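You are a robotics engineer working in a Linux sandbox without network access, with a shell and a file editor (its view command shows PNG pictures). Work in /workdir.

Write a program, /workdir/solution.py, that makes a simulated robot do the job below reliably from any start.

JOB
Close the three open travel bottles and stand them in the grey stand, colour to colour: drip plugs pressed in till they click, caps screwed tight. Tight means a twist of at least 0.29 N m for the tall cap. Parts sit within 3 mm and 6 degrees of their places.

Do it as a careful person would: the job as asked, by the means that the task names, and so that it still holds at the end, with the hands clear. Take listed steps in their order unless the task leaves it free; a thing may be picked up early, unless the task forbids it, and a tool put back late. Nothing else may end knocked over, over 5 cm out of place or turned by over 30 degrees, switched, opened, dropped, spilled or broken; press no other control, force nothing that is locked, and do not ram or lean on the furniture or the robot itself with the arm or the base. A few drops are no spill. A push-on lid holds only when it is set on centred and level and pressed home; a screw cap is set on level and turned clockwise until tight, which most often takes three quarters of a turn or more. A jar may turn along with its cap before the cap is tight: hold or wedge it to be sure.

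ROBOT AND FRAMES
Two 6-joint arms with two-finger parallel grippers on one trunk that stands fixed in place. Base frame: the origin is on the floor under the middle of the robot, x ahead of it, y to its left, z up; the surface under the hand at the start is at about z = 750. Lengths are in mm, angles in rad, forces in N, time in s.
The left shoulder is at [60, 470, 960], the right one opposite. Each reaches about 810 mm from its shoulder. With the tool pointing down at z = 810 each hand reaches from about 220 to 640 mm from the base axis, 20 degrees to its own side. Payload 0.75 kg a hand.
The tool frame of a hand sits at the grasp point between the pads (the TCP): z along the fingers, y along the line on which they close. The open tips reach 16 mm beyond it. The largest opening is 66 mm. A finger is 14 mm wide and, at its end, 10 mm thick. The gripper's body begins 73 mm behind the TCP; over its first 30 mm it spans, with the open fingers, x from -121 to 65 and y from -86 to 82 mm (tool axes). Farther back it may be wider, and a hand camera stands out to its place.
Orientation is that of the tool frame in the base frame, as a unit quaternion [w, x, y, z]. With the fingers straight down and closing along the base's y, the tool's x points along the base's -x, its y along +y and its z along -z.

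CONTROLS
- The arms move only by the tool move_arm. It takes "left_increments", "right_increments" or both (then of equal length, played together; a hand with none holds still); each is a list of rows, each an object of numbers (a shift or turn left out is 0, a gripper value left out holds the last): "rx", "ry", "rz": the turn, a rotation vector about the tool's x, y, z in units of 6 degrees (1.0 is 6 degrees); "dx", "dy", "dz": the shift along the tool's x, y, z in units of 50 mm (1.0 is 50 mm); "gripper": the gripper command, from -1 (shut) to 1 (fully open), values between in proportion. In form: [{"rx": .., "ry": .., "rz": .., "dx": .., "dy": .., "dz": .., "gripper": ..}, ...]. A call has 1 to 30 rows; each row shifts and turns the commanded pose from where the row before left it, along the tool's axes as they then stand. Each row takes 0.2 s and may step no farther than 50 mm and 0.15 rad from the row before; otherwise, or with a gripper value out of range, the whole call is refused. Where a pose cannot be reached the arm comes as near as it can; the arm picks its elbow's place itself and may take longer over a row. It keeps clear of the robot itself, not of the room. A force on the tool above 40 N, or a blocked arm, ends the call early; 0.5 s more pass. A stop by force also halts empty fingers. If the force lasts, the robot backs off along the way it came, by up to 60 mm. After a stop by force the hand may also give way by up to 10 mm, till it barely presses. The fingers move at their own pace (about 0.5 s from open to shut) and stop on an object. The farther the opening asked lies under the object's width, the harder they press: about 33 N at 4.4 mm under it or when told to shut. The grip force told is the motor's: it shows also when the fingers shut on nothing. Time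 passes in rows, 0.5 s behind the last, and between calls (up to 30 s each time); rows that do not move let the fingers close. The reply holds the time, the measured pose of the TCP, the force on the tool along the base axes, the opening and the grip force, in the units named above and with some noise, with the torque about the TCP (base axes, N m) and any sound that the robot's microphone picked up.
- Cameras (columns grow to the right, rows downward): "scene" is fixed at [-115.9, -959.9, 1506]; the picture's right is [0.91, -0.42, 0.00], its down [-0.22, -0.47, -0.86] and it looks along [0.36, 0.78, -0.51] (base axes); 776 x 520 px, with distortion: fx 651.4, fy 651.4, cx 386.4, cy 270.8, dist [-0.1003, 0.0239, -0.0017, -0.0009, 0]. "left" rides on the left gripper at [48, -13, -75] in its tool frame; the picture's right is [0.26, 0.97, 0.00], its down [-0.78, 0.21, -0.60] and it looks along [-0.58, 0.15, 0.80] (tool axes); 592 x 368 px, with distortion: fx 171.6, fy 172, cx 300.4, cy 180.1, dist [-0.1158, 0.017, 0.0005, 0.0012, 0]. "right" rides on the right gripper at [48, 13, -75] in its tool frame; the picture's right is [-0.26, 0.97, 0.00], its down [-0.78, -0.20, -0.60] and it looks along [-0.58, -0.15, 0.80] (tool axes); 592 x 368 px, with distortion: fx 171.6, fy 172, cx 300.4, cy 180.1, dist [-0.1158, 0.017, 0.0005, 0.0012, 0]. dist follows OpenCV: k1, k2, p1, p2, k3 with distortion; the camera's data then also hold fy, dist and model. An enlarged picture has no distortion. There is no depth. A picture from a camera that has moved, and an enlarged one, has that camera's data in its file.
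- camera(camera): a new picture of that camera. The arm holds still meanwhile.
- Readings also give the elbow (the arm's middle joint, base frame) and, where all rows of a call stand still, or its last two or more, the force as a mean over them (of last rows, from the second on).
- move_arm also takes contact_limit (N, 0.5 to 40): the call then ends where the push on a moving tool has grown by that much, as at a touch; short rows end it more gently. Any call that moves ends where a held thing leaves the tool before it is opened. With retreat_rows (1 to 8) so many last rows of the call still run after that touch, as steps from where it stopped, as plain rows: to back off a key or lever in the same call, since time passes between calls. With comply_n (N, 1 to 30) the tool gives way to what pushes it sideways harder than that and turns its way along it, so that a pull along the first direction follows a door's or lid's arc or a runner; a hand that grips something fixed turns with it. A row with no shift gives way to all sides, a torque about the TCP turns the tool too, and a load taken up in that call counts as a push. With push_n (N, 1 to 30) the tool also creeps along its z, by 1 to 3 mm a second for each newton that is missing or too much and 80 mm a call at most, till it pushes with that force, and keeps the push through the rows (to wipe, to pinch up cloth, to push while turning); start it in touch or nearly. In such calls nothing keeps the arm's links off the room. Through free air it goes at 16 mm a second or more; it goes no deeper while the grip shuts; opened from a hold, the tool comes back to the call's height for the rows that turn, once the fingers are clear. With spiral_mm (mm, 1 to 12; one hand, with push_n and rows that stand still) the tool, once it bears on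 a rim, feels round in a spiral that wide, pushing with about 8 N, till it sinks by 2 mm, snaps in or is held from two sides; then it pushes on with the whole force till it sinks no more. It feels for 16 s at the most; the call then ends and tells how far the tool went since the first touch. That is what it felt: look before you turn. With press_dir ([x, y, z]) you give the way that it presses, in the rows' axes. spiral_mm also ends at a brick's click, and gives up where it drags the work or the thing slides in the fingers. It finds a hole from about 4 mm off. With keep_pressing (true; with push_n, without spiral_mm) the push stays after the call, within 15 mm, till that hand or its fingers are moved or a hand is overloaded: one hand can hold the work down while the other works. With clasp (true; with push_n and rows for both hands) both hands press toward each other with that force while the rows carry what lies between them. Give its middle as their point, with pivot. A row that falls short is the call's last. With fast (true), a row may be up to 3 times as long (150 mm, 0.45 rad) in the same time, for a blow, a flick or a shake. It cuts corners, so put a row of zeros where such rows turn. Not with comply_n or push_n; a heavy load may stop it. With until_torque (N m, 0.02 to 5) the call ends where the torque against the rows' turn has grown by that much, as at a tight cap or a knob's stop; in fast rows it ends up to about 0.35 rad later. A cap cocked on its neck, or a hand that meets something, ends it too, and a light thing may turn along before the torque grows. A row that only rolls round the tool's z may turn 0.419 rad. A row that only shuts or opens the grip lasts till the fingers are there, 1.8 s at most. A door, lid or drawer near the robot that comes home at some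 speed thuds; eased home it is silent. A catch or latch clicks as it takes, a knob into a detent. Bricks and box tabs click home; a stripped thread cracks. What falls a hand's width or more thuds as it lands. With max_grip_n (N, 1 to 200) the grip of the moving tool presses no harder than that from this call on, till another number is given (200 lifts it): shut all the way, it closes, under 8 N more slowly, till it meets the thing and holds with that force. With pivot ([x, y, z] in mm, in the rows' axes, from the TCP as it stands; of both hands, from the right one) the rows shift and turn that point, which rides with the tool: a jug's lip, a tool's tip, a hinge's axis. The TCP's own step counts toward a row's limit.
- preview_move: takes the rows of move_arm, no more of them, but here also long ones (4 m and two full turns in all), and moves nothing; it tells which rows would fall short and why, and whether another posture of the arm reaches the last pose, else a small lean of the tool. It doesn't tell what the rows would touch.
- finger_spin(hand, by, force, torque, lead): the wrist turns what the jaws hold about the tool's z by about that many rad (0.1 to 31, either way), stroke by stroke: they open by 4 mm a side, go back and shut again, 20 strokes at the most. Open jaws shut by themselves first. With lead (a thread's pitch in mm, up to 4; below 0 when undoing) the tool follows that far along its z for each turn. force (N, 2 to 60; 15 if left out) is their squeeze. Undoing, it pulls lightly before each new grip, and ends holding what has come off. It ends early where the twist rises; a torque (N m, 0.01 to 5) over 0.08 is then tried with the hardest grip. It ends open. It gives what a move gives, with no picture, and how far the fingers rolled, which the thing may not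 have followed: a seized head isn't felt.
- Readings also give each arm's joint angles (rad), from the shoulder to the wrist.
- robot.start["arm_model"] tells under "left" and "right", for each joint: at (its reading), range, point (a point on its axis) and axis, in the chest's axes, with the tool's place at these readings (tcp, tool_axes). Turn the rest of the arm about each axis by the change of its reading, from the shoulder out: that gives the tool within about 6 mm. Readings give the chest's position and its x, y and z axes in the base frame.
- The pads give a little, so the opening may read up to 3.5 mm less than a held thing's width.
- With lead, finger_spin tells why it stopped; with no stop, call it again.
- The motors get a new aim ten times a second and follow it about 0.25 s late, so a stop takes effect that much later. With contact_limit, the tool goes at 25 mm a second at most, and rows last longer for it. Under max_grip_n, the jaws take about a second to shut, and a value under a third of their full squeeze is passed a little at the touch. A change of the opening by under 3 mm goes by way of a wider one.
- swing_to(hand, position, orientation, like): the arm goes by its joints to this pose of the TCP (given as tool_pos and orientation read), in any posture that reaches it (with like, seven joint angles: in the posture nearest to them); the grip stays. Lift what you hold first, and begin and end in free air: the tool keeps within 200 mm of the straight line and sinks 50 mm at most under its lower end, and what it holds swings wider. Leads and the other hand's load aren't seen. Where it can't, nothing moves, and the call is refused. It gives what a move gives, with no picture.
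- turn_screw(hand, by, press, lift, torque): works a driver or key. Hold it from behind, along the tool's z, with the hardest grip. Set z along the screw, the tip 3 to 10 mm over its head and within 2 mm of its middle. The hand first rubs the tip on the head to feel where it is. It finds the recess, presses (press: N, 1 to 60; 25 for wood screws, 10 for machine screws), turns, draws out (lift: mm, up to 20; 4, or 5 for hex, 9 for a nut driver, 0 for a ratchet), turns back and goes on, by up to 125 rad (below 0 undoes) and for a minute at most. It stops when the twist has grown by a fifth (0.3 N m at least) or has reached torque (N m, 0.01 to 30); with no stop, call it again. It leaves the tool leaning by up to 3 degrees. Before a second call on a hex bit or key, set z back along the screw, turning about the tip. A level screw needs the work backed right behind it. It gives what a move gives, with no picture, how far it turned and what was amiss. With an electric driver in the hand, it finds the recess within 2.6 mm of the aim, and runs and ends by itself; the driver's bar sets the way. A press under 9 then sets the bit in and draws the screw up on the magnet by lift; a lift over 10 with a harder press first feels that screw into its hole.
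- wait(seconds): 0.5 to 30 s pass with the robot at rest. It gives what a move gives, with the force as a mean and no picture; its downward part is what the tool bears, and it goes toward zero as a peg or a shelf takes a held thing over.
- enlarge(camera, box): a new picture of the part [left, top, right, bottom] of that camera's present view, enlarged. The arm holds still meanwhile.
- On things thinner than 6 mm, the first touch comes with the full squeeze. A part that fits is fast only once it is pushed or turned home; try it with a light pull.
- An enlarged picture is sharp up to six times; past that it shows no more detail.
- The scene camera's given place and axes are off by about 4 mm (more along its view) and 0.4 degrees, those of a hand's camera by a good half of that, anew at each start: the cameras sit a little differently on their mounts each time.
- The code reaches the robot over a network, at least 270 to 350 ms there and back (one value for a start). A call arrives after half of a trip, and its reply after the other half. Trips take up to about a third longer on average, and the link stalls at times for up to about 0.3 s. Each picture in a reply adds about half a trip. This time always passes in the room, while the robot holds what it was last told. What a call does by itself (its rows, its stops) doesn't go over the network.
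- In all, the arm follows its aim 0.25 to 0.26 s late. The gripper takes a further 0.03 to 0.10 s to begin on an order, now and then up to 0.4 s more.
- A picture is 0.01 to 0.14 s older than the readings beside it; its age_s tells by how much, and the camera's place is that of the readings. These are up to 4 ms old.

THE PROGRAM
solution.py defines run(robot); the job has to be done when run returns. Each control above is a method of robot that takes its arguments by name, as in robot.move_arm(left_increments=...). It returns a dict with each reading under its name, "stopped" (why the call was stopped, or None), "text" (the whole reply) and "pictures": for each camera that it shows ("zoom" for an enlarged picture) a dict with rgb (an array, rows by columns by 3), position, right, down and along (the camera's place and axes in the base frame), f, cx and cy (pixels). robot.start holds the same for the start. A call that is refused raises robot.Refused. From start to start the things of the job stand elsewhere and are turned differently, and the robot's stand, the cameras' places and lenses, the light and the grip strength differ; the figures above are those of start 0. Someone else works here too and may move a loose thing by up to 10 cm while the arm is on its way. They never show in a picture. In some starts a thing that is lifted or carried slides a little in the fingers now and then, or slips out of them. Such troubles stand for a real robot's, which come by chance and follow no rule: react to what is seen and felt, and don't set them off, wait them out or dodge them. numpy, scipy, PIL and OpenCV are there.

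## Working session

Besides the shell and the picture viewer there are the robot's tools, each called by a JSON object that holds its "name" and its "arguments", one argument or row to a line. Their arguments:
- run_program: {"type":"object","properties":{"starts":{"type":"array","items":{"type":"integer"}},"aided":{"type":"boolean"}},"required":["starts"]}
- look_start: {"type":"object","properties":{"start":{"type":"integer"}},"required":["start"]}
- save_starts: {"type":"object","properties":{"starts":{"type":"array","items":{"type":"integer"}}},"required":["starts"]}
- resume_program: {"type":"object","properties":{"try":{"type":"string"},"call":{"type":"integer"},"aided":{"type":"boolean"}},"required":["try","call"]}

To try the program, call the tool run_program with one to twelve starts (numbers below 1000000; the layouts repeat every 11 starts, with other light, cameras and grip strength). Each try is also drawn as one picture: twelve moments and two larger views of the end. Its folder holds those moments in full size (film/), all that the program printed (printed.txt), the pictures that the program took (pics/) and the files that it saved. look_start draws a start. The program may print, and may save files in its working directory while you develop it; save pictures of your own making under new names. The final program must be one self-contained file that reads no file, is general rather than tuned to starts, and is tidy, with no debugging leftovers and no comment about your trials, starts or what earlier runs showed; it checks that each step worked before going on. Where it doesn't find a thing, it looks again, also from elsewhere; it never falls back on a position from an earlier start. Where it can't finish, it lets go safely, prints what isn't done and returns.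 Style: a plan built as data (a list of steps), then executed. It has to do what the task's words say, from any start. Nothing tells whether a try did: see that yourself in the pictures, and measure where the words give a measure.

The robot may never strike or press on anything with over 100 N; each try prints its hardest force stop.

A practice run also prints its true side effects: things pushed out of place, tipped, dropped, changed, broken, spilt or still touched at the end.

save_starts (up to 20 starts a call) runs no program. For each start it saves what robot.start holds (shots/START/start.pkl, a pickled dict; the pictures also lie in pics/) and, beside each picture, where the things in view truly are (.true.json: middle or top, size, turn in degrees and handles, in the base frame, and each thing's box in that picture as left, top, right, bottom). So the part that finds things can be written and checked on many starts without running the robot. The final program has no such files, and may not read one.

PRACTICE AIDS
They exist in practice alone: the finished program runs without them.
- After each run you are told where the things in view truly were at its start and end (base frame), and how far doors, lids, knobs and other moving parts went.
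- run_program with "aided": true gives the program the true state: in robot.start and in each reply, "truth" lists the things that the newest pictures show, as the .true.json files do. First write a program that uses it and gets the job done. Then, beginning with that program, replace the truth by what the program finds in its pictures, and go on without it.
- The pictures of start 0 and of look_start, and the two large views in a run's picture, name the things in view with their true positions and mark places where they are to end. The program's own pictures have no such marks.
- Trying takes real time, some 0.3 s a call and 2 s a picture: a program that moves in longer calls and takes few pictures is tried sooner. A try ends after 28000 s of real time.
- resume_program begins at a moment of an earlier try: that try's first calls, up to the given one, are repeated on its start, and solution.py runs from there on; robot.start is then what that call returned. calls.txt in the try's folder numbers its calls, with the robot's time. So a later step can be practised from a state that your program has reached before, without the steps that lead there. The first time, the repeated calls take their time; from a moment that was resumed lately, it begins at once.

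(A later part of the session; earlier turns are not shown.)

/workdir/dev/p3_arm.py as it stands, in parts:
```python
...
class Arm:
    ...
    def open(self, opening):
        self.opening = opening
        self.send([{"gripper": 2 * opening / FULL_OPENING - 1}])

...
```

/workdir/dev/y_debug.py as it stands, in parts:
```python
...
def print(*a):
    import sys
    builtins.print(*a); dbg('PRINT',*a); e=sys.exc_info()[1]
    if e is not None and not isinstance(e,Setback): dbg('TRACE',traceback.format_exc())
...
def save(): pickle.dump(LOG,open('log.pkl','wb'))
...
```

```bash
cd /workdir/dev; cat p3_arm.py p4_paths.py
```

```text
# ---------------------------------------------------------------- one arm

FULL_OPENING = 66.0
JOINT_STIFFNESS = np.array([65.0, 235.0, 190.0, 25.0, 100.0, 25.0]) * 1000
JOINT_TOLERANCE = np.array([0.4, 0.4, 0.6, 1.5, 1.2, 3.0]) / 1000
ROWS_TILL_DRIFT = 200


class Arm:
    """One arm: its readings, the pose it was told, and the calibration that links them to the room."""

    def __init__(self, robot, side):
        self.robot, self.side = robot, side
        start = robot.start
        chest = frame(np.array(start["chest axes"]).T, start["chest position"])
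        self.told = Chain(start["arm_model"][side], chest)
        self.true = Chain(start["arm_model"][side], chest)
        self.lens = View(start["pictures"][side])
        self.heard = ""
        self.read(start)
        self.told_mount = inverse(self.told.pose(self.joints)) @ self.lens.told
        self.mount = self.told_mount
        self.aim = self.joints.copy()
        self.way = np.zeros(6)
        self.trim = np.zeros((2, 6))
        self.sightings = []
        self.in_step, self.rows_played = False, 0
        self.load = self.origin = self.retreat = None
        self.opening = FULL_OPENING
        self.rest = self.told.solve(frame(hand_axes(0), self.told.shoulder * [1, 1, 0] + [290, 0, 1030]))

    # readings

    def read(self, reply):
        self.reply = reply
        self.heard += str(reply.get("heard") or "")
        w, x, y, z = reply[f"{self.side}_orientation"]
        pose = frame(Rotation.from_quat([x, y, z, w]).as_matrix(), reply[f"{self.side}_tool_pos"])
        joints = np.array(reply[f"{self.side}_joint angles"])[Chain.JOINTS]
        self.joints = self.refined(joints, pose, 8e-4)
        self.width = reply[f"{self.side}_width"]
        self.force = np.array(reply[f"{self.side}_wrist_force"], float)
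        self.moment = np.array(reply[f"{self.side}_moment"], float)

    def refined(self, joints, pose, turn_noise):
        weight = 1 / np.repeat([0.1, turn_noise], 3)
        slope = np.r_[self.told.jacobian(joints) * weight[:, None], np.eye(6) / 5e-4]
        error = np.r_[gap(self.told.pose(joints), pose) * weight, np.zeros(6)]
        return joints + np.linalg.lstsq(slope, error, rcond=None)[0]

    @property
    def pose(self):
        return self.true.pose(self.joints)

    @property
    def carried(self):
        return self.load.moved(self.pose)

    def holds_load(self):
        return self.load is not None and 3 < self.width < self.origin.grip.width + 4

    def slide_at(self, pose):
        """How much lower the load hangs at a pose than it would if it had not slid in the fingers."""
        taken = self.origin.part.moved(inverse(self.origin.tool))
        return max(0.0, taken.moved(pose).middle[2] - self.load.moved(pose).middle[2])

    def is_borne(self, pose):
        """Whether something keeps the hand from coming down to a pose."""
        lag = self.pose[2, 3] - pose[2, 3]
        return lag > 9 or (lag > 4 and self.force[2] > 8)

    def heard_click(self):
        return "snap" in self.heard or "click" in self.heard

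    def heading_to(self, point):
        return bearing(point - self.true.shoulder)

    def distance_to(self, point):
        return norm((point - self.true.shoulder)[:2])

    def solve(self, pose):
        joints = self.true.solve(pose, 0.1)
        if joints is None:
            raise Setback(f"the {self.side} arm cannot reach {pose[:3, 3].round()}")
        return joints

    # pictures

    def look(self, points=None, margin=0.0):
        """A picture from the hand, enlarged to the points and so many millimetres around them."""
        self.lens.pose = self.pose @ self.mount
        view = take_picture(self.robot, self.side, self.lens, points, margin)
        view.joints = self.refined(self.joints, view.told @ inverse(self.told_mount), 2e-4)
        self.place(view)
        return view

    def place(self, view):
        view.tool = self.true.pose(view.joints)
        view.pose = view.tool @ self.mount

    def sight_stand(self, view, stand):
        """Keep what a picture of the stand tells of the camera's true pose."""
        seen, score = spot_stand(view, stand.centre, 70)
        starts = [view.pose] * (len(self.sightings) > 2) + [stand_as_seen(stand, seen) @ view.pose] * (score > 0.3)
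        fits = [fit_to_stand(view, stand, start, [30] * 3 + [0.1] * 3) for start in starts]
        pose, curvature, share = max(fits, key=lambda fit: fit[2], default=(None, None, 0))
        if share < 0.5:
            return False
        spread = np.linalg.inv(curvature + np.eye(6) * 1e-6) + np.diag([0.4] * 3 + [0.003] * 3) ** 2
        weight = np.linalg.cholesky(np.linalg.inv(spread)).T
        self.sightings.append((view.joints, pose, stand.centre, weight))
        return True

    def calibrate(self, mount_shift=None):
        """Fit the joints' zeros, the base and the camera's mount to the sightings of the stand."""
        prior = np.array([0.02] * 3 + [0.035] * 3 + [20, 20, 5, 0.015, 0.015, 0.05] + [2.5] * 3 + [0.005] * 3)
        expected = np.zeros(len(prior))
        if mount_shift is not None:
            expected[12:15], prior[12:15] = mount_shift, 0.3

        def adopt(x):
            self.true.zero = x[:6]
            self.true.base = self.told.base @ nudge(x[6:12])
            self.mount = shifted(self.told_mount @ nudge(np.r_[0, 0, 0, x[15:]]), x[12:15])

        def misfit(scaled):
            adopt(expected + scaled * prior)
            errors = [scaled]
            for joints, pose, centre, weight in self.sightings:
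                change = self.true.pose(joints) @ self.mount @ inverse(pose)
                errors.append(weight @ np.r_[carry(change, centre) - centre, turn_of(change)])
            return np.concatenate(errors)

        fit = least_squares(misfit, np.zeros(len(prior)), loss="soft_l1", f_scale=2.5)
        errors = np.linalg.norm(misfit(fit.x)[len(prior):].reshape(-1, 6), axis=1)
        if len(errors) > 4 and errors.max() > 6:
            del self.sightings[errors.argmax()]
            return self.calibrate(mount_shift)
        return errors

    # motion

    def lead(self, joints, way):
        """How far the aim has to lie ahead of each joint, against weight and friction."""
        elbow, wrist, tool = self.told.links(joints)
        outward = unit((wrist - self.told.shoulder) * [1, 1, 0])
        arm, fore, hand = ((b - a) @ outward for a, b in
                           ((self.told.shoulder, wrist), (elbow, wrist), (wrist, tool[:3, 3])))
        sag = np.array([0, 0.039 * arm + 0.012 * hand, 0.036 * fore + 0.01 * hand, 0, 0.022 * hand, 0])
        drag = np.array([4.5, 2 + 0.56 * sag[1], 7.0, 2.0, 2.5, 5.5])
        trim = self.trim.mean(0) + way * (self.trim[0] - self.trim[1]) / 2
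        return (way * drag - sag) / 1000 + trim

    def aims_for(self, path):
        """The aims that lead the joints along a path, with the slack taken up first."""
        aims, previous = [], self.joints
        for joints in path:
            step = joints - previous
            moving = abs(step) > JOINT_TOLERANCE
            way = np.where(moving, np.sign(step), self.way)
            if not aims and (way != self.way).any():
                slack = previous + self.lead(previous, np.where(way != self.way, 0.6 * way, way))
                aims.append(np.where(way != self.way, slack, self.aim))
            self.way, previous = way, np.where(moving, joints, previous)
            aims.append(joints + self.lead(joints, way))
        return aims

    def rows_for(self, aims):
        rows, pose = [], self.told.pose(self.aim)
        for aim in aims:
            target = self.told.pose(aim)
            step = gap(pose, target)
            count = int(max(norm(step[:3]) / 48, norm(step[3:]) / 0.147)) + 1
            start = pose
            for k in range(1, count + 1):
                after = blend(start, target, k / count)
                local = inverse(pose) @ after
                values = np.r_[local[:3, 3] / 50, turn_of(local) / (6 * DEG)]
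                rows.append(dict(zip(("dx", "dy", "dz", "rx", "ry", "rz"), map(float, values))))
                pose = after
            self.aim = aim
        return rows

    def send(self, rows, **options):
        """Play rows; a call that ends early leaves the told pose unknown."""
        self.rows_played += len(rows)
        for first in range(0, len(rows), 30):
            self.read(self.robot.move_arm(**{f"{self.side}_increments": rows[first:first + 30]}, **options))
            if self.reply["stopped"]:
                self.in_step = False
                return False
        return True

    def swing(self, joints):
        """Go by the joints, which makes the told pose known again. The robot refuses this close to things."""
        way = np.where(abs(joints - self.joints) > 2e-3, np.sign(joints - self.joints), 0)
        aim = joints + self.lead(joints, way)
        pose = self.told.pose(aim)
        x, y, z, w = Rotation.from_matrix(pose[:3, :3]).as_quat()
        try:
            self.read(self.robot.swing_to(hand=self.side, position=pose[:3, 3].tolist(),
                                          orientation=[w, x, y, z], like=np.insert(aim, 2, 0).tolist()))
        except self.robot.Refused:
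            return False
        self.aim, self.way, self.in_step, self.rows_played = aim, way, not self.reply["stopped"], 0
        if not self.in_step:
            raise Setback(f"the {self.side} arm was stopped: {self.reply['stopped']}")
        return True

    def follow(self, path, learn=0.5, push=0.0):
        """Follow joints, pushing down with a force; in free air, learn from the error that is left."""
        if not self.in_step and not self.swing(self.joints):
            self.way, self.in_step, self.rows_played = np.zeros(6), True, ROWS_TILL_DRIFT
            self.aim = self.joints + self.lead(self.joints, self.way)
        moving = abs(path[-1] - self.joints) > JOINT_TOLERANCE
        aims = np.array(self.aims_for(path)) - self.told.jacobian(path[-1])[2] * push / JOINT_STIFFNESS
        if not self.send(self.rows_for(aims)):
            raise Setback(f"the {self.side} arm was stopped: {self.reply['stopped']}")
        error = np.clip(path[-1] - self.joints, -0.005, 0.005) * moving
        self.trim = np.clip(self.trim + learn * error * [self.way > 0, self.way < 0], -0.012, 0.012)

    def line(self, pose, speed=120.0):
        """The joint path of a straight move, eased at both ends."""
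        here = self.pose
        step = gap(here, pose)
        count = int(max(norm(step[:3]) / speed, norm(step[3:]) / 0.55) / 0.2 * 1.25) + 2
        shares = np.arange(1, count + 1) / count
        shares = shares - np.sin(2 * np.pi * shares) / (2 * np.pi) * 0.35
        return [self.solve(blend(here, pose, share)) for share in shares]

    def go(self, pose, speed=120.0, learn=0.5):
        self.follow(self.line(pose, speed), learn)

    def inch(self, pose, point, learn=0.6):
        """A small step that brings a point of the tool exactly to where the pose has it.

        The big joints have wide slack, so where they would have to turn back the wrist stands in.
        """
        joints = self.solve(pose)
        slope = self.true.jacobian(joints)
        slope = np.r_[slope[:3] + np.cross(slope[3:].T, pose[:3, :3] @ point).T, slope[3:] * 25]
        back = (joints - self.joints) * self.way < 0
        for held in ([0] + [k for k in (1, 2) if back[k]], [0]):
            change = np.zeros(6)
            change[held] = (self.joints - joints)[held]
            change[change == 0] = np.linalg.lstsq(slope[:, change == 0], -slope @ change, rcond=None)[0]
            error = slope @ change
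            if abs(change).max() < 0.04 and norm(error[:3]) < 0.2 and norm(error[3:]) < 0.5:
                joints, self.way[0] = joints + change, 0
                break
        self.follow([(self.joints + joints) / 2, joints], learn)

    def glide(self, leg):
        """Follow joints, eased at both ends."""
        shares = np.linspace(0, 1, int(len(leg) * 0.8) + 3)[1:]
        places = (shares - np.sin(2 * np.pi * shares) / (2 * np.pi) * 0.3) * (len(leg) - 1)
        if len(leg) > 1:
            self.follow(np.array([np.interp(places, np.arange(len(leg)), q) for q in leg.T]).T)

    def run_leg(self, leg):
        """Follow a leg of a route and tell whether that worked; a straight wrist is best passed by a swing."""
        leg = np.array(leg)
        straight = np.flatnonzero(abs(leg[:, 4]) < 0.3)
        if len(straight):
            first, last = max(straight[0] - 1, 0), min(straight[-1] + 1, len(leg) - 1)
            self.glide(leg[:first + 1])
            leg = leg[last if self.swing(leg[last]) else first:]
        self.glide(leg)
        if abs(self.joints - leg[-1]).max() > 0.06 or self.rows_played > ROWS_TILL_DRIFT:
            self.swing(leg[-1])
        leeway = 0.2 if abs(leg[-1, 4]) > 0.2 else 1.0
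        miss = gap(self.pose, self.true.pose(leg[-1]))
        return abs(self.joints - leg[-1]).max() < leeway and norm(miss[:3]) < 25 and norm(miss[3:]) < 0.15

    def relax(self):
        """Stop pushing and twisting, so that the hand stays put when it lets go."""
        if self.in_step:
            self.way = np.zeros(6)
            self.send(self.rows_for([self.joints + self.lead(self.joints, self.way)] * 2))

    def open(self, opening):
        self.opening = opening
        self.send([{"gripper": 2 * opening / FULL_OPENING - 1}])

    def shut(self):
        self.send([{"gripper": -1.0}, {}])


def take_picture(robot, camera, lens, points=None, margin=0.0):
    if points is not None:
        around = np.r_[np.eye(3), -np.eye(3)] * margin
        pixels = lens.project(np.reshape(points, (-1, 1, 3)) + around).reshape(-1, 2)
        low, high = pixels.min(0), pixels.max(0)
        half = np.maximum((high - low) / 2, lens.size / 12)
        middle = np.clip((low + high) / 2, np.minimum(half, lens.size / 2),
                         np.maximum(lens.size - half, lens.size / 2))
        box = np.r_[np.maximum(middle - half, 0), np.minimum(middle + half, lens.size)]
        if (half < 0.42 * lens.size).all():
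            reply = robot.enlarge(camera=camera, box=[int(round(v)) for v in box])
            return View(reply["pictures"]["zoom"])
    return View(robot.camera(camera=camera)["pictures"][camera])


# ---------------------------------------------------------------- moving clear of things

ROOM_TO_SLIDE = 12.0


def segment_distance(points, a, b):
    share = np.clip((points - a) @ (b - a) / ((b - a) @ (b - a)), 0, 1)
    return np.linalg.norm(points - a - share[:, None] * (b - a), axis=1)


def body_points(arm, joints, opening):
    """Points over the gripper and along the forearm."""
    elbow, wrist, tool = arm.true.links(joints)
    forearm = wrist + np.outer(np.linspace(0, 0.7, 5), elbow - wrist) - UP * 35
    return np.r_[carry(tool, Hand(arm.side, round(opening)).skin), forearm]


def arm_solids(arm):
    """Convex solids that take in an arm's two long links and its hand."""
    elbow, wrist, tool = arm.true.links(arm.joints)
    cube = block(*[(-45, 45)] * 3)
    return [np.r_[elbow + cube, end + cube] for end in (arm.true.shoulder, wrist)] + [
        carry(tool, Hand(arm.side, FULL_OPENING).skin)]


def gap_to_arm(points, arm, joints, opening):
    """The least distance of points from an arm in a posture."""
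    elbow, wrist, tool = arm.true.links(joints)
    near = points[segment_distance(points, wrist, tool[:3, 3]) < 170]
    least = Hand(arm.side, round(opening)).distance(tool, near).min() if len(near) else 45.0
    return min(least, segment_distance(points, wrist, elbow).min() - 45,
               segment_distance(points, elbow, arm.true.shoulder).min() - 55)


def reach_for(arm, pose):
    """Joints for a pose, drawn in toward the shoulder as far as the arm's length demands."""
    inward = -level(arm.heading_to(pose[:3, 3]))
    for back in range(0, 130, 10):
        joints = arm.true.solve(shifted(pose, inward * back), 0.35)
        if joints is not None:
            return joints
    return None


def steady(path, most=0.35):
    """Whether a path of joints is complete and without jumps."""
    return all(q is not None for q in path) and abs(np.diff(path, axis=0)).max() < most


def joint_leg(arm, start, end):
    count = int(max(abs(end - start).max() / 0.1,
                    norm(gap(arm.true.pose(start), arm.true.pose(end))[:3]) / 22)) + 1
    return [start + (end - start) * share for share in np.linspace(0, 1, count + 1)]


def straight_leg(arm, start, end):
    first, last = arm.true.pose(start), arm.true.pose(end)
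    step = gap(first, last)
    count = int(max(norm(step[3:]) / 0.1, norm(step[:3]) / 22)) + 1
    leg = [start] + [arm.true.solve(blend(first, last, (k + 1) / count), 0.1) for k in range(count)]
    return leg if steady(leg) and abs(np.array(leg)[:, 4]).min() > 0.25 else None


class Mover:
    """Finds and follows ways for the arms through the room."""

    def __init__(self, arms, room):
        self.arms, self.room = arms, room

    def other(self, arm):
        return self.arms[SIDES[1 - SIDES.index(arm.side)]]

    def clearance(self, arm, joints, opening, load=None, alone=False):
        """Room left around an arm and its load, which is a part posed in the tool's frame."""
        points = body_points(arm, joints, opening)
        if load is not None:
            carried = carry(arm.true.pose(joints), load.points())
            points = np.r_[points, carried, carried - UP * ROOM_TO_SLIDE * (load.kind == "bottle")]
        least = self.room.clearance(points)
        if alone:
            return least
        other = self.other(arm)
        return min(least, gap_to_arm(points, other, other.joints, other.width) - 3)

    def route(self, arm, start, goal, opening, load=None, alone=False, lowest=0):
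        """Legs of joints from one posture to another, as low as is safe, or None."""
        ends = [self.clearance(arm, q, opening, load, alone=alone) for q in (start, goal)]
        spots = [arm.true.pose(q)[:3, 3] for q in (start, goal)]
        most_tilt = load and max(load.moved(arm.true.pose(q)).tilt for q in (start, goal)) + 10 * DEG

        def safe(joints):
            pose = arm.true.pose(joints)
            need = min([14.0] + [end - 1 + 0.15 * norm(pose[:3, 3] - spot) for end, spot in zip(ends, spots)])
            spills = load is not None and load.kind == "bottle" and load.moved(pose).tilt > most_tilt
            return not spills and self.clearance(arm, joints, opening, load, alone=alone) >= need

        def leg(a, b):
            for option in (straight_leg(arm, a, b), joint_leg(arm, a, b)):
                if option is not None and all(safe(q) for q in option[1:]):
                    return option
            return None

        def raised(joints, height):
            pose = arm.true.pose(joints)
            return joints if pose[2, 3] > height - 5 else reach_for(arm, shifted(pose, UP * (height - pose[2, 3])))

        heights = [(z, []) for z in (0, 870, 900, 930, 960, 1000, 1040)] + [(940, [arm.rest]), (1020, [arm.rest])]
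        for detour in ([raised(start, z), *via, raised(goal, z)] for z, via in heights if z >= lowest):
            if any(q is None for q in detour):
                continue
            stops, legs = [start, *detour, goal], []
            for a, b in zip(stops, stops[1:]):
                if abs(a - b).max() > 1e-6:
                    legs.append(leg(a, b))
                    if legs[-1] is None:
                        break
            else:
                return legs
        return None

    def travel(self, arm, goal, opening=None):
        width = arm.width if opening is None else max(opening, arm.width)
        for lowest in (0, 950, 1010):
            legs = self.route(arm, arm.joints, goal, width, arm.load, lowest=lowest)
            if legs is not None and all(arm.run_leg(leg) for leg in legs):
                break
        else:
            raise Setback(f"the {arm.side} arm has no clear way")
        if opening is not None and abs(opening - arm.width) > 3:
            arm.open(opening)

    def rest(self, arm):
        """Send an arm to its resting place, after the other one if that is in its way."""
        if abs(arm.joints - arm.rest).max() > 0.05:
            if self.route(arm, arm.joints, arm.rest, arm.width, arm.load) is None:
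                self.travel(self.other(arm), self.other(arm).rest)
            self.travel(arm, arm.rest)
```

```bash
cd /workdir/dev; cat p5_eyes.py
```

```text
# ---------------------------------------------------------------- looking at the table

# Poses for seeing the stand: out and sideways from it, height, lean and roll (degrees).
STAND_VIEWS = ((0, 0, 1000, 0, 0), (20, 0, 930, 0, -60), (20, 0, 930, 0, 60), (-60, 100, 950, 0, 30),
               (-60, -100, 950, 0, -30), (-50, 0, 925, 40, 0), (-130, 0, 950, 65, 0),
               (-110, -30, 925, 55, 25), (-30, 0, 950, 35, 155), (-60, 30, 960, 30, -150))
# Poses for seeing the table: out and aside from the stand's middle, height, lean and heading inward.
TABLE_VIEWS = ((-90, 190, 1090, 15, 0), (20, 260, 1020, 5, 25), (-60, 130, 1000, 22, -15), (90, 200, 1060, -8, 60))
POOR_MATCH, GOOD_MATCH = 0.55, 0.73
# How a held part may have moved in the fingers: the slide downward and the swing (degrees).
SMALL_MOVES = ((0, 0), (6, 0), (0, 15), (0, -15), (12, 0), (0, 30), (0, -30), (-6, 0))
LOAD_MOVES = {"bottle": [(slide, 0) for slide in (0, 6, 12, 18, 24, -6, 31, 38, 45, 52)],
              "plug": SMALL_MOVES, "cap": SMALL_MOVES}


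class Eyes:
    """Calibrates the cameras on the stand and finds the parts."""

    def __init__(self, robot, arms):
        self.robot, self.arms = robot, arms
        self.scene = View(robot.start["pictures"]["scene"])
        self.scene_fix, self.scene_aimed = np.eye(4), False
        self.room = self.mover = None
        self.searches = Counter()

    def from_scene(self, points=None, margin=0.0):
        view = take_picture(self.robot, "scene", self.scene, points, margin)
        view.pose = self.scene_fix @ view.told
        return view

    # the stand

    def find_stand(self):
        """Spot the stand from the hands' resting places or else from farther in."""
        ahead = np.array([420.0, 0.0, STAND_Z])
        for inward in (0, 200, 330):
            for arm in self.arms.values():
                spot = arm.told.pose(arm.rest)[:3, 3]
                spot[1] -= np.sign(spot[1]) * inward
                arm.swing(arm.solve(frame(hand_axes(arm.heading_to(spot)), spot)))
            for look in (lambda: self.from_scene([ahead], 260), *(arm.look for arm in self.arms.values())):
                view = look()
                stand, score = spot_stand(view, ahead, 260)
                if score > 0.4:
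                    stand = settle_stand(view, stand)
                    self.room = Room(stand, [arm.true for arm in self.arms.values()])
                    self.mover = Mover(self.arms, self.room)
                    return
        raise Setback("the stand is not in sight")

    def holes(self):
        return [self.room.stand.hole(colour) for colour in COLOURS]

    def calibrate(self, arm):
        """Tie an arm's readings and its camera to the stand and to its own fingers."""
        stand = self.room.stand
        self.mover.rest(self.mover.other(arm))
        arm.sightings, shifts = [], []
        arm.open(36)
        for out, aside, height, lean, roll in STAND_VIEWS:
            radius = min(arm.distance_to(stand.centre) + out, 530 + 200 * np.sin(lean * DEG))
            heading = arm.heading_to(stand.centre) + aside / radius
            spot = np.r_[(arm.true.shoulder + level(heading) * radius)[:2], height]
            joints = arm.true.solve(frame(hand_axes(heading, lean * DEG, roll * DEG * arm.true.sign), spot))
            if joints is None or self.mover.clearance(arm, joints, FULL_OPENING) < 5:
                continue
            self.mover.travel(arm, joints)
            if arm.width < 50:
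                view = arm.look(carry(arm.pose, [[0, -28, TIP_Z], [0, 28, TIP_Z], [0, 0, -15]]), 8)
                view.pose = view.tool @ arm.told_mount
                shifts += [shift for shift in [fit_fingers(view, arm.width)] if shift is not None]
                if len(shifts) == 2:
                    arm.open(FULL_OPENING)
            if arm.sight_stand(arm.look(self.holes(), 32 if arm.sightings else 60), stand):
                arm.calibrate(np.mean(shifts, 0) if shifts else None)
        arm.open(FULL_OPENING)
        if len(arm.sightings) < 5:
            raise Setback(f"the {arm.side} hand's camera does not make out the stand")

    def aim_scene(self):
        stand = self.room.stand
        view = self.from_scene(self.holes(), 60)
        seen, score = spot_stand(view, stand.centre, 60)
        if score > 0.4:
            start = stand_as_seen(stand, settle_stand(view, seen)) @ view.pose
            pose, _, share = fit_to_stand(view, stand, start, [4] * 3 + [0.005] * 3)
            if share > 0.6:
                self.scene_fix, self.scene_aimed = pose @ inverse(view.told), True
                self.scene.pose = self.scene_fix @ self.scene.told

    # finding parts

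    def covers(self, view, arm, part=None):
        """Outlines of the fingers, and of whatever else is known to lie in front of a part."""
        solids, others = [], list(self.room.parts.values())
        if arm is not None:
            fingers = finger_solids(arm.width) + finger_solids(arm.width, FINGER_ROOT)
            solids += [carry(view.tool, finger) for finger in fingers]
            others += [arm.load.moved(view.tool)] if arm.load else []
        for other in others if part else ():
            toward, offset = colour_middle(part) - view.eye, colour_middle(other) - view.eye
            if other.key != part.key and norm(offset) < norm(toward) and angle_between(offset, toward) < 0.7:
                solids += opaque_solids(other)
        return [hull_of(view, solid) for solid in solids]

    def take_posts(self, which):
        """Bring both hands to a pair of places from which they overlook the table."""
        out, aside, height, lean, heading = TABLE_VIEWS[which % len(TABLE_VIEWS)]
        for arm, way in zip(self.arms.values(), (1, -1)):
            spot = self.room.stand.centre * [1, 1, 0] + [out, way * aside, height]
            joints = reach_for(arm, frame(hand_axes(-way * heading * DEG, lean * DEG), spot))
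            if joints is not None and self.mover.route(arm, arm.joints, joints, FULL_OPENING) is not None:
                self.mover.travel(arm, joints, FULL_OPENING)

    def all_cameras(self, point, margin):
        """Enlarged pictures of a point from every camera that faces it."""
        sights = []
        for arm in self.arms.values():
            arm.lens.pose = arm.pose @ arm.mount
            if arm.lens.shows(arm.lens.project(point), 4):
                view = arm.look(point, margin)
                sights.append(Sight(view, self.covers(view, arm), 1.5))
        if self.scene.shows(self.scene.project(point), 4):
            sights.append(Sight(self.from_scene(point, margin), [], 3.5))
        return sights

    def overview(self):
        corners = [self.room.stand.centre + [x, y, -20] for x in (-130, 270) for y in (-380, 380)]
        views = [(arm.look(), arm) for arm in self.arms.values()] + [(self.from_scene(corners, 20), None)]
        return [(Sight(view, self.covers(view, arm)), arm) for view, arm in views]

    def search(self, wanted):
        """Look for parts, given by kind and colour, from post after post till all are made out.

        A part that has to be sought over and over is looked at from another post first each time.
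        """
        room, scores, clear = self.room, dict.fromkeys(wanted, POOR_MATCH), {}
        for key in scores:
            room.parts.pop(key, None)
        first = max(0, min(self.searches[key] for key in scores) - 1)
        self.searches.update(list(scores))
        begun, room.surveyed = room.surveyed, room.surveyed and all(kind != "bottle" for kind, _ in scores)
        for post in range(len(TABLE_VIEWS) + 1):
            self.take_posts(first + post)
            if not self.scene_aimed:
                self.aim_scene()
            overview = [sight for sight, _ in self.overview()]
            for colour in COLOURS:
                kinds = [kind for kind in PROFILES if scores.get((kind, colour), 1) < GOOD_MATCH]
                finds = self.search_table(colour, kinds, overview, post > 0)
                missing = [kind for kind in kinds if kind not in [find.part.kind for find in finds]]
                finds += [find for kind in missing if begun for find in self.search_seat(kind, colour)]
                for score, part, sights in finds:
                    if score > scores[part.key]:
                        scores[part.key], clear[part.key] = score, self.adopt(part, sights)
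            if min(scores.values()) > (GOOD_MATCH if post < 2 else POOR_MATCH):
                break
        room.surveyed = True
        for key in (key for key in clear if not clear[key]):
            self.look_at_end(room.parts[key])

    def search_table(self, colour, kinds, overview, also_fallen):
        """The best find for each kind among the patches of a colour."""
        best, small = {}, [kind for kind in kinds if kind != "bottle"]
        known = [part for part in self.room.parts.values() if part.colour == colour and part.kind not in kinds]
        groups = (("bottle", 804, False, [kind for kind in kinds if kind == "bottle"]),
                  ("cap", 765, False, kinds if also_fallen else small),
                  ("cap", 794, True, small if also_fallen and self.room.surveyed else []))
        for shape, height, on_stand, group in groups:
            spots = colour_spots(overview, shape, colour, self.room.stand, height, on_stand) if group else []
            for spot in spots[:7]:
                sure = [find.part for find in best.values() if find.score > GOOD_MATCH]
                if set(group) <= {part.kind for part in sure}:
                    break
                if any(part.distance(spot[None])[0] < 3 for part in known + sure):
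                    continue
                sights = self.all_cameras(spot, 32)
                if len(sights) > 1:
                    find = recognise(group, colour, spot, self.room.level_at(spot), sights)
                    if find.score > max(POOR_MATCH, best.get(find.part.kind, (0,))[0]):
                        best[find.part.kind] = find
        return list(best.values())

    def search_seat(self, kind, colour):
        """The find, if any, of a part in or on its place, or of a bottle in any hole."""
        seats = [self.room.seat(kind, colour)]
        if kind == "bottle":
            seats += [seats[0].shifted(hole - self.room.hole(colour)) for hole in self.holes()
                      if norm(hole - self.room.hole(colour)) > 1]
        others = [part for part in self.room.parts.values() if part.kind == kind and part.colour != colour]
        for seat in (seat for seat in seats if all(norm(part.foot - seat.foot) > 20 for part in others)):
            sights = self.all_cameras(colour_middle(seat), 36)
            for rise in (0, 8, 18) if len(sights) > 1 else ():
                part = fit_part(seat.shifted(UP * rise), sights, [4, 4, 4, 0.2, 0.2, 0.1], (6, 4, 2.5, 1.5, 1),
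                                closed=colour in self.room.plugged)
                if agreement(sights) > 0.6 and any(sight.shows(part) for sight in sights):
                    return [Find(agreement(sights), part, sights)]
        return []

    def adopt(self, part, sights):
        """Note a part that was found; tells whether it is clear which way round it lies."""
        verdicts = {is_right_way_round(sight, part) for sight in sights} - {None} if part.kind == "cap" else {True}
        if verdicts == {False}:
            part = part.turned_over()
        self.room.note(self.room.at_rest(part))
        return len(verdicts) == 1 or part.tilt < 40 * DEG

    def look_at_end(self, cap):
        """Go and see which end of a lying cap is the open one."""
        for off, end, swing, arm in itertools.product((0, 20, -20, 35, -35), (0, 180), (0, 35, -35), self.arms.values()):
            toward = bearing(cap.axis) + (end + off) * DEG
            axes = hand_axes(toward + swing * DEG, 28 * DEG)
            eye = cap.middle + 180 * unit(UP - level(toward))
            joints = arm.true.solve(frame(axes, eye - axes @ arm.mount[:3, 3]), 0.35)
            if joints is None or self.mover.clearance(arm, joints, FULL_OPENING, alone=True) < 12:
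                continue
            self.mover.rest(self.mover.other(arm))
            self.mover.travel(arm, joints, FULL_OPENING)
            seen, sight = self.fit_from(arm, cap)
            verdict = seen and is_right_way_round(sight, seen)
            if verdict is not None:
                return self.room.note(seen if verdict else seen.turned_over())

    def review(self):
        """Search again for the parts that are in doubt, and for loose ones that are no longer where they were."""
        overview, wanted, self.room.doubted = self.overview(), self.room.doubted, set()
        robot = [solid for arm in self.arms.values() for solid in arm_solids(arm)]
        hidden = {arm: [] if arm else [hull_of(sight.view, solid) for solid in robot] for sight, arm in overview}
        for part in filter(self.room.is_loose, self.room.parts.values()):
            verdicts = {Sight(sight.view, self.covers(sight.view, arm, part) + hidden[arm]).shows(part)
                        for sight, arm in overview}
            if verdicts - {None} == {False}:
                wanted.add(part.key)
        if wanted:
            self.search(sorted(wanted))

    # close looks

    def fit_from(self, arm, part, reach=9, sway=0.05, depth=1.5):
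        """A part as a hand's camera shows it now (None if it is not there), and the picture."""
        view = arm.look(part.points(), 6 + reach)
        sight = Sight(view, self.covers(view, arm, part))
        sigma = [4, 4, depth, *[0.01 if part.kind == "bottle" else sway] * 2, 0.15]
        fits = []

        def guesses():
            yield part, 0.0
            yield slid_into_place(part, [sight], reach), 0.0
            _, share, best = max(fits, key=lambda fit: fit[0])
            if share < 0.8 and self.room.is_loose(part) and part.kind != "bottle":
                for turn in (0, 20, -20) if best.tilt > 45 * DEG else (0,):
                    yield self.room.at_rest(best).swung(rot_z(turn * DEG)), 0.03

        for guess, doubt in guesses():
            fitted = fit_part(guess, [sight], sigma, closed=self.room.is_closed(part))
            fits.append((sight.share - doubt, sight.share, fitted))
            if sight.share > 0.85:
                break
        _, sight.share, fitted = max(fits, key=lambda fit: fit[0])
        return fitted if sight.share > 0.5 and sight.shows(fitted) is not False else None, sight

    def confirm(self, arm, part, *leeway):
        seen, sight = self.fit_from(arm, part, *leeway)
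        if seen is None:
            self.room.forget(part)
            raise Setback(f"{part} is not where it was")
        if part.kind == "cap" and self.room.is_loose(part) and is_right_way_round(sight, seen) is False:
            self.room.note(self.room.at_rest(seen.turned_over()))
            raise Setback(f"{part} has its opening at the other end")
        self.room.note(self.room.at_rest(seen))
        return seen

    def check_load(self, arm):
        """See how the held part sits in the fingers: it may have slid down or swung between the pads."""
        moves, points = LOAD_MOVES[arm.load.kind], arm.carried.points()
        view = arm.look(np.r_[points, points - UP * max(moves)[0] / 2], 8)
        sight, axes = Sight(view, self.covers(view, arm)), view.tool[:3, :3]
        pads = frame(np.eye(3), PADS)
        fits = []
        for slide, tip in moves:
            guess = arm.load.moved(view.tool @ pads @ frame(rot_y(tip * DEG), np.zeros(3)) @ inverse(pads))
            fitted = fit_part(guess.shifted(-UP * slide), [sight], [2.5, 0.6, 2.5, 0.01, 0.08, 0.01],
                              basis=axes, closed=guess.colour in self.room.plugged)
            fits.append((sight.share - 0.015 * len(fits), fitted))
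            if sight.share > 0.8:
                break
        share, fitted = max(fits, key=lambda fit: fit[0])
        if share > 0.5:
            arm.load = fitted.moved(inverse(view.tool))

    def is_lifted(self, arm, bottle):
        """Whether a bottle has come up with the plug that the hand holds."""
        view = arm.look(bottle.points(), 15)
        sight, shares = Sight(view, self.covers(view, arm, bottle)), []
        for rise in (0, 8, 12, 16):
            fit_part(bottle.shifted(UP * rise), [sight], [1.5, 1.5, 1.5, 0.02, 0.02, 0.01], closed=True)
            shares.append(sight.share)
        return max(shares[1:]) > max(shares[0], 0.4) + 0.15

    def plain_share(self, arm, tool, points):
        """How many of the points the camera of a loaded hand would see from a pose."""
        view = copy.copy(arm.lens)
        view.tool, view.pose = tool, tool @ arm.mount
        covers = self.covers(view, arm) + [hull_of(view, solid) for solid in opaque_solids(arm.load.moved(tool))]
        return uncovered(view, view.project(points), covers).mean()

    def find_seat(self, arm, kind, colour):
        """The place for the held part, as the hand's camera shows what it is to sit in or on."""
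        room = self.room
        if kind == "bottle":
            view = arm.look(self.holes(), 28)
            pose, _, share = fit_to_stand(view, room.stand, view.pose, [3, 3, 0.3, 1e-4, 1e-4, 0.02])
            if share > 0.15:
                room.stand = moved_stand(room.stand, view.pose @ inverse(pose))
            return room.seat(kind, colour)
        below = room.seat("bottle" if kind == "plug" else "plug", colour)
        from_above = unit(carry(arm.pose, arm.mount[:3, 3]) - colour_middle(below))[2] > 0.65
        below = self.confirm(arm, below, 4, 0.01, 0.2 if from_above else 3)
        return Part(kind, colour, upright(np.r_[below.middle[:2], HOLE_FLOOR_Z + SEAT_HEIGHT[kind]]))
```

```bash
cd /workdir/dev; cat p6_grips.py
```

```text
# ---------------------------------------------------------------- choosing grips

LEAST_GAP = 4.0
LIFT = {"bottle": 48.0, "plug": 34.0, "cap": 42.0}
SLANTS = {"bottle": (0, 15, 30, 45, 55, 64, 70, 74), "plug": (0, 15, 30, 42, 52, 66, 72, 78, 90, 105, 117, 135, 155),
          "cap": (0, 15, 30, 45, 60, 75, 90, 110, 135, 160)}
# Heights at which a bottle is taken, with their costs: a low grip leaves it the most room to slide.
BOTTLE_HEIGHTS = ((42, 0.0), (50, 0.35), (57, 0.65))
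MOST_FITTING_SLANT = {"bottle": 75 * DEG, "plug": 55 * DEG, "cap": 80 * DEG}
RELEASE_LEAN = 23 * DEG
STROKE_STEP = 15 * DEG
NOZZLE_WIDTH, FLANGE_WIDTH = 11.4, 21.0


@dataclass(eq=False)
class Grip:
    """A hold on a part: the tool's slant to the part's axis and its pose in the part's frame."""
    slant: float
    pose: np.ndarray
    opening: float
    width: float
    cost: float = 0.0

    def on(self, part, turn):
        """The tool's pose when this grip is taken from a side, counted from the lower side."""
        axes = rot_z(bearing(part.axis)) @ rot_y(part.tilt) if part.tilt > 0.2 else turn_onto(UP, part.axis)
        return frame(axes @ rot_z(turn), part.foot) @ self.pose


def grip_at(height, bite, slant, opening, width, flipped=False, cost=0.0):
    axes = hand_axes(0, slant, np.pi * flipped)
    return Grip(slant, frame(axes, UP * height - axes @ [TIP_X, 0, TIP_Z - bite]), opening, width, cost)


@lru_cache(None)
def grips_for(kind):
    """The grips for a kind of part, but for those from which the camera would miss a bottle's band."""
    grips = []
    for degrees, flipped in itertools.product(SLANTS[kind], (False, True)):
        slant = degrees * DEG
        if flipped and degrees <= (60 if kind == "bottle" else 0):
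            continue
        if kind == "bottle":
            grips += [grip_at(height, 8 + 5 * np.sin(slant), slant, 52, 34, flipped, cost)
                      for height, cost in BOTTLE_HEIGHTS]
        elif kind == "cap":
            grips.append(grip_at(21, 8, slant, 46, 27.6, flipped))
        elif slant < MOST_FITTING_SLANT["plug"]:
            height = 10.7 + 4 * np.cos(slant) + 7.3 * np.sin(slant)
            grips.append(grip_at(height, 4, slant, 28, NOZZLE_WIDTH, flipped))
        else:
            grips.append(grip_at(8.8, 5, slant, 38, FLANGE_WIDTH, flipped))
    return grips


HOLDING_GRIPS = (grip_at(42, 13, 74 * DEG, 50, 34), grip_at(38, 13, 68 * DEG, 50, 34))
TURNING_GRIPS = tuple(grip_at(23, 7, slant * DEG, 44, 27.6) for slant in (0, 10, 20, 30, 40))


def backed_off(tool, part):
    """The pose from which the open fingers close in on a part, and to which they return."""
    depth = TIP_Z - carry(inverse(tool), part.points())[:, 2].min()
    return shifted(tool, UP * 8 - tool[:3, 2] * (depth + 12))


def aligned(tool, part, target):
    """The tool's pose that takes a part along to a target's place and axis with the least turn."""
    turn = turn_onto(part.axis, target.axis)
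    return frame(turn @ tool[:3, :3], target.middle + turn @ (tool[:3, 3] - part.middle))


def lies_nose_down(part):
    return part.kind == "plug" and part.tilt > 90 * DEG


def strain(path):
    """How awkward postures are: a stretched elbow, a straight wrist, a hand rolled far."""
    _, _, elbow, swivel, wrist, roll = abs(np.array(path)).T
    return (2 * max(0, 0.9 - elbow.min()) + 4 * max(0, 0.45 - wrist.min())
            + 0.2 * swivel.max() ** 2 + 0.07 * roll.max() ** 2)


@dataclass(eq=False)
class Reach:
    """One arm's grip on a part in one pose, the pose above it, and the loose parts in its way."""
    arm: Arm
    grip: Grip
    part: Part
    tool: np.ndarray
    above: np.ndarray
    joints: np.ndarray
    cost: float
    points: np.ndarray = None
    blockers: tuple = ()


@dataclass(eq=False)
class Move:
    """Two reaches that belong together: both ends of a carry, or the holding and the turning hand."""
    first: Reach
    second: Reach
    cost: float
    sweep: float = 0.0

    @property
    def blockers(self):
        return self.first.blockers + self.second.blockers


@lru_cache(None)
def hands_gap(side, holding, turning, steps):
    """The room between the two hands on one bottle, with one turned by so many steps from the other."""
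    other = SIDES[1 - SIDES.index(side)]
    tool = frame(rot_z(steps * STROKE_STEP), UP * (SEAT_HEIGHT["cap"] - THREAD_DEPTH)) @ turning.pose
    return Hand(side, 36).distance(holding.pose, carry(tool, Hand(other, turning.opening).skin)).min()


class Planner:
    """Works out which arm takes a part by which grip, and where a part can be put down meanwhile."""

    BLOCKER_COST, STOPOVER_COST, FAILURE_COST = 5.0, 2.0, 0.6

    def __init__(self, mover):
        self.mover, self.arms, self.room = mover, mover.arms, mover.room
        self.failures = Counter()

    def reach(self, arm, grip, part, turn, lift=0.0):
        """A reach, not yet checked for room, if the arm can close in, back off and lift."""
        tool = grip.on(part, turn)
        if tool[2, 2] > (-0.2 if self.room.is_loose(part) else 0.05) or abs(tool[2, 1]) > 0.45:
            return None
        path, poses = [], [shifted(tool, UP * lift)] * (lift > 0) + [backed_off(tool, part), tool]
        for pose in poses:
            path.append(arm.true.solve(pose, 0.3))
            if path[-1] is None:
                return None
        wrist = np.array(path)[:, 4]
        if abs(np.diff(path, axis=0)).max() > 0.9 or (wrist.min() < 0.13 and wrist.max() > -0.13):
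            return None
        return Reach(arm, grip, part, tool, poses[0], path[0], strain(path) + 2 * tool[2, 1] ** 2
                     + grip.cost + self.FAILURE_COST * self.failures[arm, grip, part.key])

    def has_room(self, reach, poses):
        """Add what the things around cost to a reach; the fingertips may all but touch the table."""
        skin = Hand(reach.arm.side, reach.grip.opening).skin
        reach.points = np.concatenate([carry(pose, skin) for pose in poses])
        tips = np.tile(skin[:, 2] > TIP_Z - 10, len(poses))
        if self.room.fixed_clearance(reach.points + np.outer(tips, UP * 5)) < LEAST_GAP:
            return False
        gaps = self.room.gaps(reach.points + np.outer(tips, UP * 3))
        reach.blockers = tuple(part for part, space in gaps.items() if space < LEAST_GAP)
        reach.cost += self.BLOCKER_COST * len(reach.blockers) + sum(
            (12 - space) / 8 for space in gaps.values() if LEAST_GAP <= space < 12)
        return all(map(self.room.is_loose, reach.blockers))

    def reaches(self, choices, most_slant=np.pi, least_slant=0.0):
        """The best reach for a part in any of these poses, for each arm and grip that has one."""
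        best, kind = {}, choices[0].kind
        grips = [grip for grip in grips_for(kind) if least_slant <= grip.slant < most_slant]
        for key in itertools.product(self.arms.values(), grips):
            found = [self.reach(*key, part, turn, LIFT[kind])
                     for part in choices for turn in np.arange(24) * STROKE_STEP]
            for reach in sorted(filter(None, found), key=lambda reach: reach.cost):
                if key in best and reach.cost >= best[key].cost:
                    break
                back = backed_off(reach.tool, reach.part)
                poses = [reach.above, reach.tool, blend(reach.tool, back, 0.5), back]
                if self.has_room(reach, poses) and (key not in best or reach.cost < best[key].cost):
                    best[key] = reach
        return best

    def link(self, here, there):
        """The cheapest move with one grip for both ends and a way between them, or None."""
        moves = []
        for first, second in ((here[key], there[key]) for key in here if key in there):
            lean = max(angle_between(reach.tool[:3, 2], -UP) for reach in (first, second))
            wrist_flips = first.joints[4] * second.joints[4] < 0
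            moves.append(Move(first, second, first.cost + second.cost + (lean / 0.95) ** 2 + wrist_flips))
        for move in sorted(moves, key=lambda move: move.cost)[:8]:
            first, load = move.first, move.first.part.moved(inverse(move.first.tool))
            if move.blockers or self.mover.route(first.arm, first.joints, move.second.joints,
                                                 first.grip.width, load, alone=True) is not None:
                return move
        return None

    def free_spots(self, part, keep_clear=np.zeros((0, 3))):
        """Level spots away from other things, handy for the arms and not far from the part."""
        room, rated = self.room, []
        low = keep_clear[keep_clear[:, 2] < BOARD_Z + part.length + 25]
        for along, sideways in itertools.product(range(-260, 261, 20), range(-190, 131, 20)):
            spot = room.stand.centre + rot_z(room.stand.heading) @ [along, sideways, 0]
            spot[2] = room.level_at(spot)
            space = min([90] + [norm((other.middle - spot)[:2]) for other in room.parts.values()])
            if (space > 55 and norm(spot - part.middle) > 35 and spot[0] > 300
                    and spot[2] < STAND_Z and room.is_flat(spot, 24)
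                    and room.fixed_clearance(spot + circle(12) * 30 + UP * 12) > 5
                    and not (np.linalg.norm((low - spot)[:, :2], axis=1) < 34).any()):
                stretch = min(arm.distance_to(spot) for arm in self.arms.values())
                rated.append((norm(spot - part.middle) / 400 + max(0, stretch - 480) / 50 - space / 60, spot))
        spots = []
        for _, spot in sorted(rated, key=lambda pair: pair[0]):
            if all(norm(spot - other) > 70 for other in spots):
                spots.append(spot)
        return spots

    def stopovers(self, part, spots):
        """Poses in which a part could be left on free spots: standing, or lying with its top toward an arm."""
        for spot in () if lies_nose_down(part) else spots[:5]:
            yield resting(*part.key, spot, spot[2])
        for turn, spot in itertools.product((180, 130, 230, 80, 280), spots[:3]) if part.tilt > 45 * DEG else ():
            heading = min(self.arms.values(), key=lambda arm: arm.distance_to(spot)).heading_to(spot)
            yield resting(*part.key, spot, spot[2], LYING_TILT[part.kind], heading + turn * DEG)

    def goals(self, part, spots):
        """Reaches for a part's seat; a lying plug is first stood on the table, where it rights itself."""
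        if lies_nose_down(part):
            return self.reaches([resting(*part.key, spot, spot[2], RELEASE_LEAN, bearing(way))
                                 for spot in spots[:4] for way in circle(12)], 80 * DEG, 60 * DEG)
        return self.reaches([self.room.seat(*part.key)], MOST_FITTING_SLANT[part.kind])

    def toward_seat(self, part):
        """The move that takes a part to its seat, or to a spot from which that is easier."""
        with self.room.without(part):
            spots = self.free_spots(part)
            here, there = self.reaches([part]), self.goals(part, spots)
            best = self.link(here, there)
            least = best.cost if best else np.inf
            for stop in self.stopovers(part, spots) if least > 3.5 else ():
                via = self.reaches([stop])
                first = self.link(here, via)
                second = first and self.link(via, there)
                if second and first.cost + second.cost + self.STOPOVER_COST < least:
                    best, least = first, first.cost + second.cost + self.STOPOVER_COST
                    if second.cost < 3 and first.second.cost < 1.5:
                        break
        if best is None:
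            self.room.doubted.add(part.key)
            raise Setback(f"no grip brings {part} to its place")
        return best

    def regrip(self, part):
        """The easiest reach from above for a part where it is."""
        with self.room.without(part):
            found = self.reaches([part], MOST_FITTING_SLANT[part.kind]).values()
        if not any(not reach.blockers for reach in found):
            raise Setback(f"no grip reaches {part}")
        return min((reach for reach in found if not reach.blockers), key=lambda reach: reach.cost + reach.grip.slant)

    def aside(self, part, keep_clear):
        """A move that takes a part out of the way of the points."""
        with self.room.without(part):
            here, moves = self.reaches([part]), []
            for stop in self.stopovers(part, self.free_spots(part, keep_clear)):
                moves += filter(None, [self.link(here, self.reaches([stop]))])
                if len(moves) > 2:
                    break
        if not moves:
            self.room.doubted.add(part.key)
            raise Setback(f"{part} is in the way and cannot be moved")
        return min(moves, key=lambda move: move.cost)

    def parking(self, arm):
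        """A reach that leaves an arm's load on a free spot, posed as it was before it was taken."""
        grip, part = arm.origin.grip, arm.origin.part
        for spot in self.free_spots(arm.carried)[:8]:
            stops = [resting(*part.key, spot, spot[2], part.tilt, bearing(way)) for way in circle(8)]
            reach = self.reaches(stops, grip.slant + DEG, grip.slant).get((arm, grip))
            if reach and not reach.blockers and (
                    self.mover.route(arm, arm.joints, reach.joints, arm.width, arm.load) is not None):
                return reach
        raise Setback(f"there is no place to put {part} down")

    def around(self, arm, grip, part):
        """The reaches with room for a grip on a standing part, by their number of steps round it."""
        with self.room.without(part):
            found = {k: self.reach(arm, grip, part, k * STROKE_STEP) for k in range(24)}
            return {k: reach for k, reach in found.items()
                    if reach and self.has_room(reach, [reach.above, blend(reach.above, reach.tool, 0.5), reach.tool])}

    def screwing(self, bottle, cap):
        """One hand's hold on the bottle and the other's clockwise stroke on the cap."""
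        moves = []
        for holder in self.arms.values():
            worker = self.mover.other(holder)
            holds = [item for grip in HOLDING_GRIPS for item in self.around(holder, grip, bottle.stood_up()).items()]
            for turns in (self.around(worker, grip, cap.stood_up()) for grip in TURNING_GRIPS):
                for (side, hold), start in itertools.product(holds, turns):
                    stroke, space = [], 18.0
                    while len(stroke) < 7 and (start - len(stroke)) % 24 in turns:
                        turn = turns[(start - len(stroke)) % 24]
                        space = min(space, hands_gap(holder.side, hold.grip, turn.grip, (start - len(stroke) - side) % 24))
                        stroke.append(turn)
                        if len(stroke) > 2 and space > 7:
                            sweep = (len(stroke) - 1) * STROKE_STEP
                            cost = hold.cost + max(t.cost for t in stroke) + turn.grip.slant * 2 + 2 / sweep - space / 7
                            moves.append((Move(hold, stroke[0], cost, sweep), stroke[:]))
        for move, stroke in sorted(moves, key=lambda pair: pair[0].cost):
            holder, worker = move.first.arm, move.second.arm
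            path, held = [worker.solve(turn.tool) for turn in stroke], holder.solve(move.first.tool)
            if steady(path, 0.6) and all(gap_to_arm(body_points(worker, q, 44), holder, held, 36) > 6 for q in path):
                return move
        raise Setback(f"the two hands find no room together at {bottle}")
```

```bash
cd /workdir; ls runs/023_start77/pics | head -8; ls runs/023_start77/pics | wc -l; ls runs/023_start77/film; grep -o '"name": "[^"]*"' shots/0/pics/000_scene.true.json 2>/dev/null | sort | uniq -c; ls pics | head -50
```

```text
000_left.json
000_left.png
000_right.json
000_right.png
000_scene.json
000_scene.png
003_zoom.json
003_zoom.png
450
00_0s.png
01_39s.png
02_87s.png
03_147s.png
04_213s.png
05_301s.png
06_421s.png
07_582s.png
08_760s.png
09_947s.png
10_1116s.png
11_1296s.png
      1 "name": "blue-banded bottle"
      1 "name": "bottle board"
      1 "name": "bottle stand"
      3 "name": "drip plug"
      1 "name": "green-banded bottle"
      1 "name": "pink-banded bottle"
      3 "name": "tall cap"
a.png
b.png
m0.png
m1.png
m2.png
```

View /workdir/runs/023_start77/film.png

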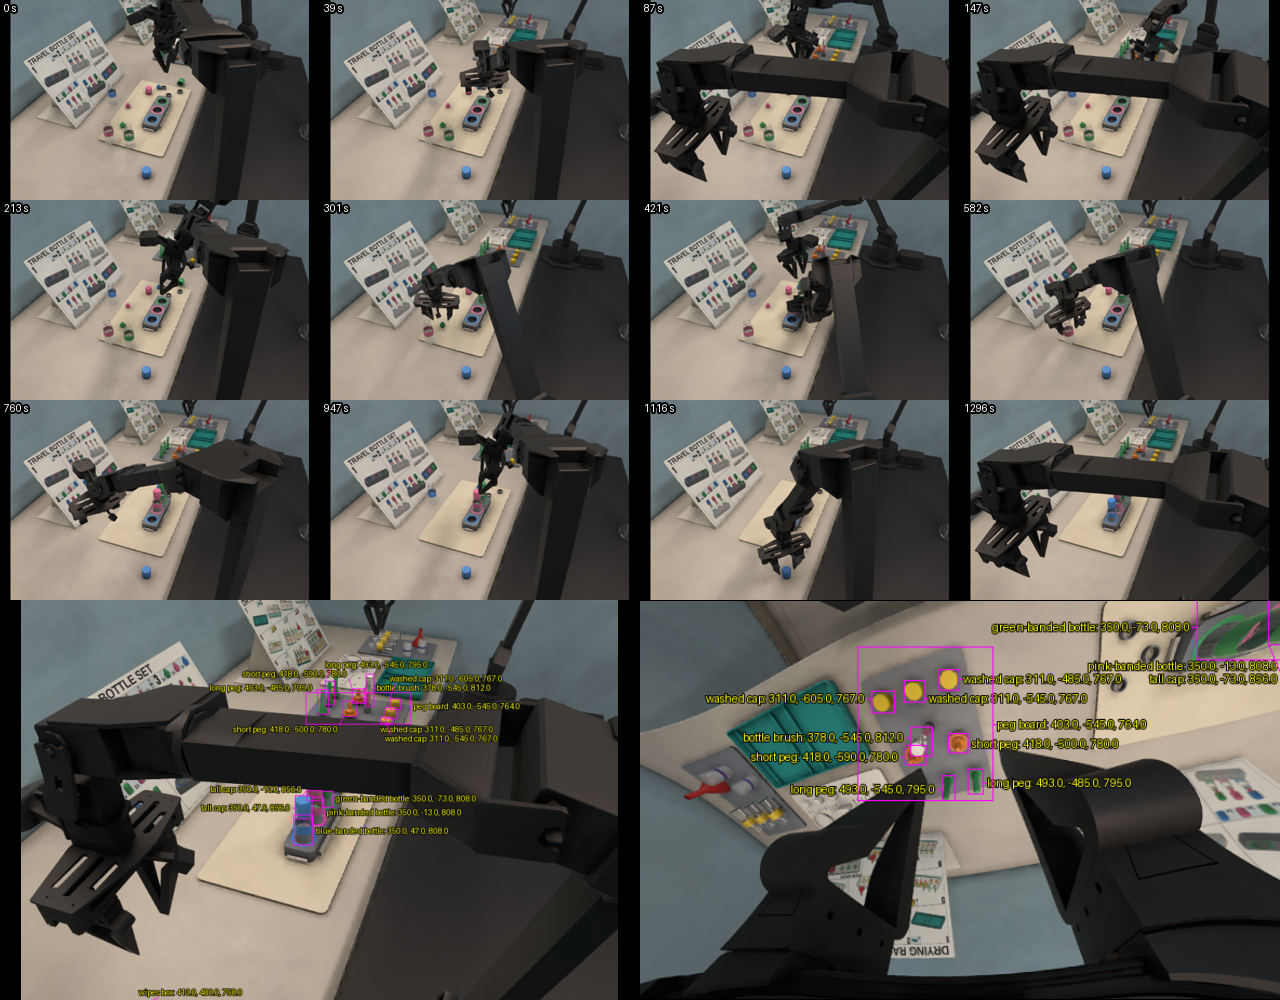

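```bash
cd /workdir; python3 -c "
from PIL import Image
im=Image.open('runs/023_start77/film/00_0s.png'); print(im.size)
w,h=im.size
im.crop((int(w*0.0),int(h*0.15),int(w*0.42),int(h*0.7))).resize((1200,int(1200*0.55*h/(0.42*w))),Image.LANCZOS).save('pics/a.png')
"
```

```text
(640, 400)
```

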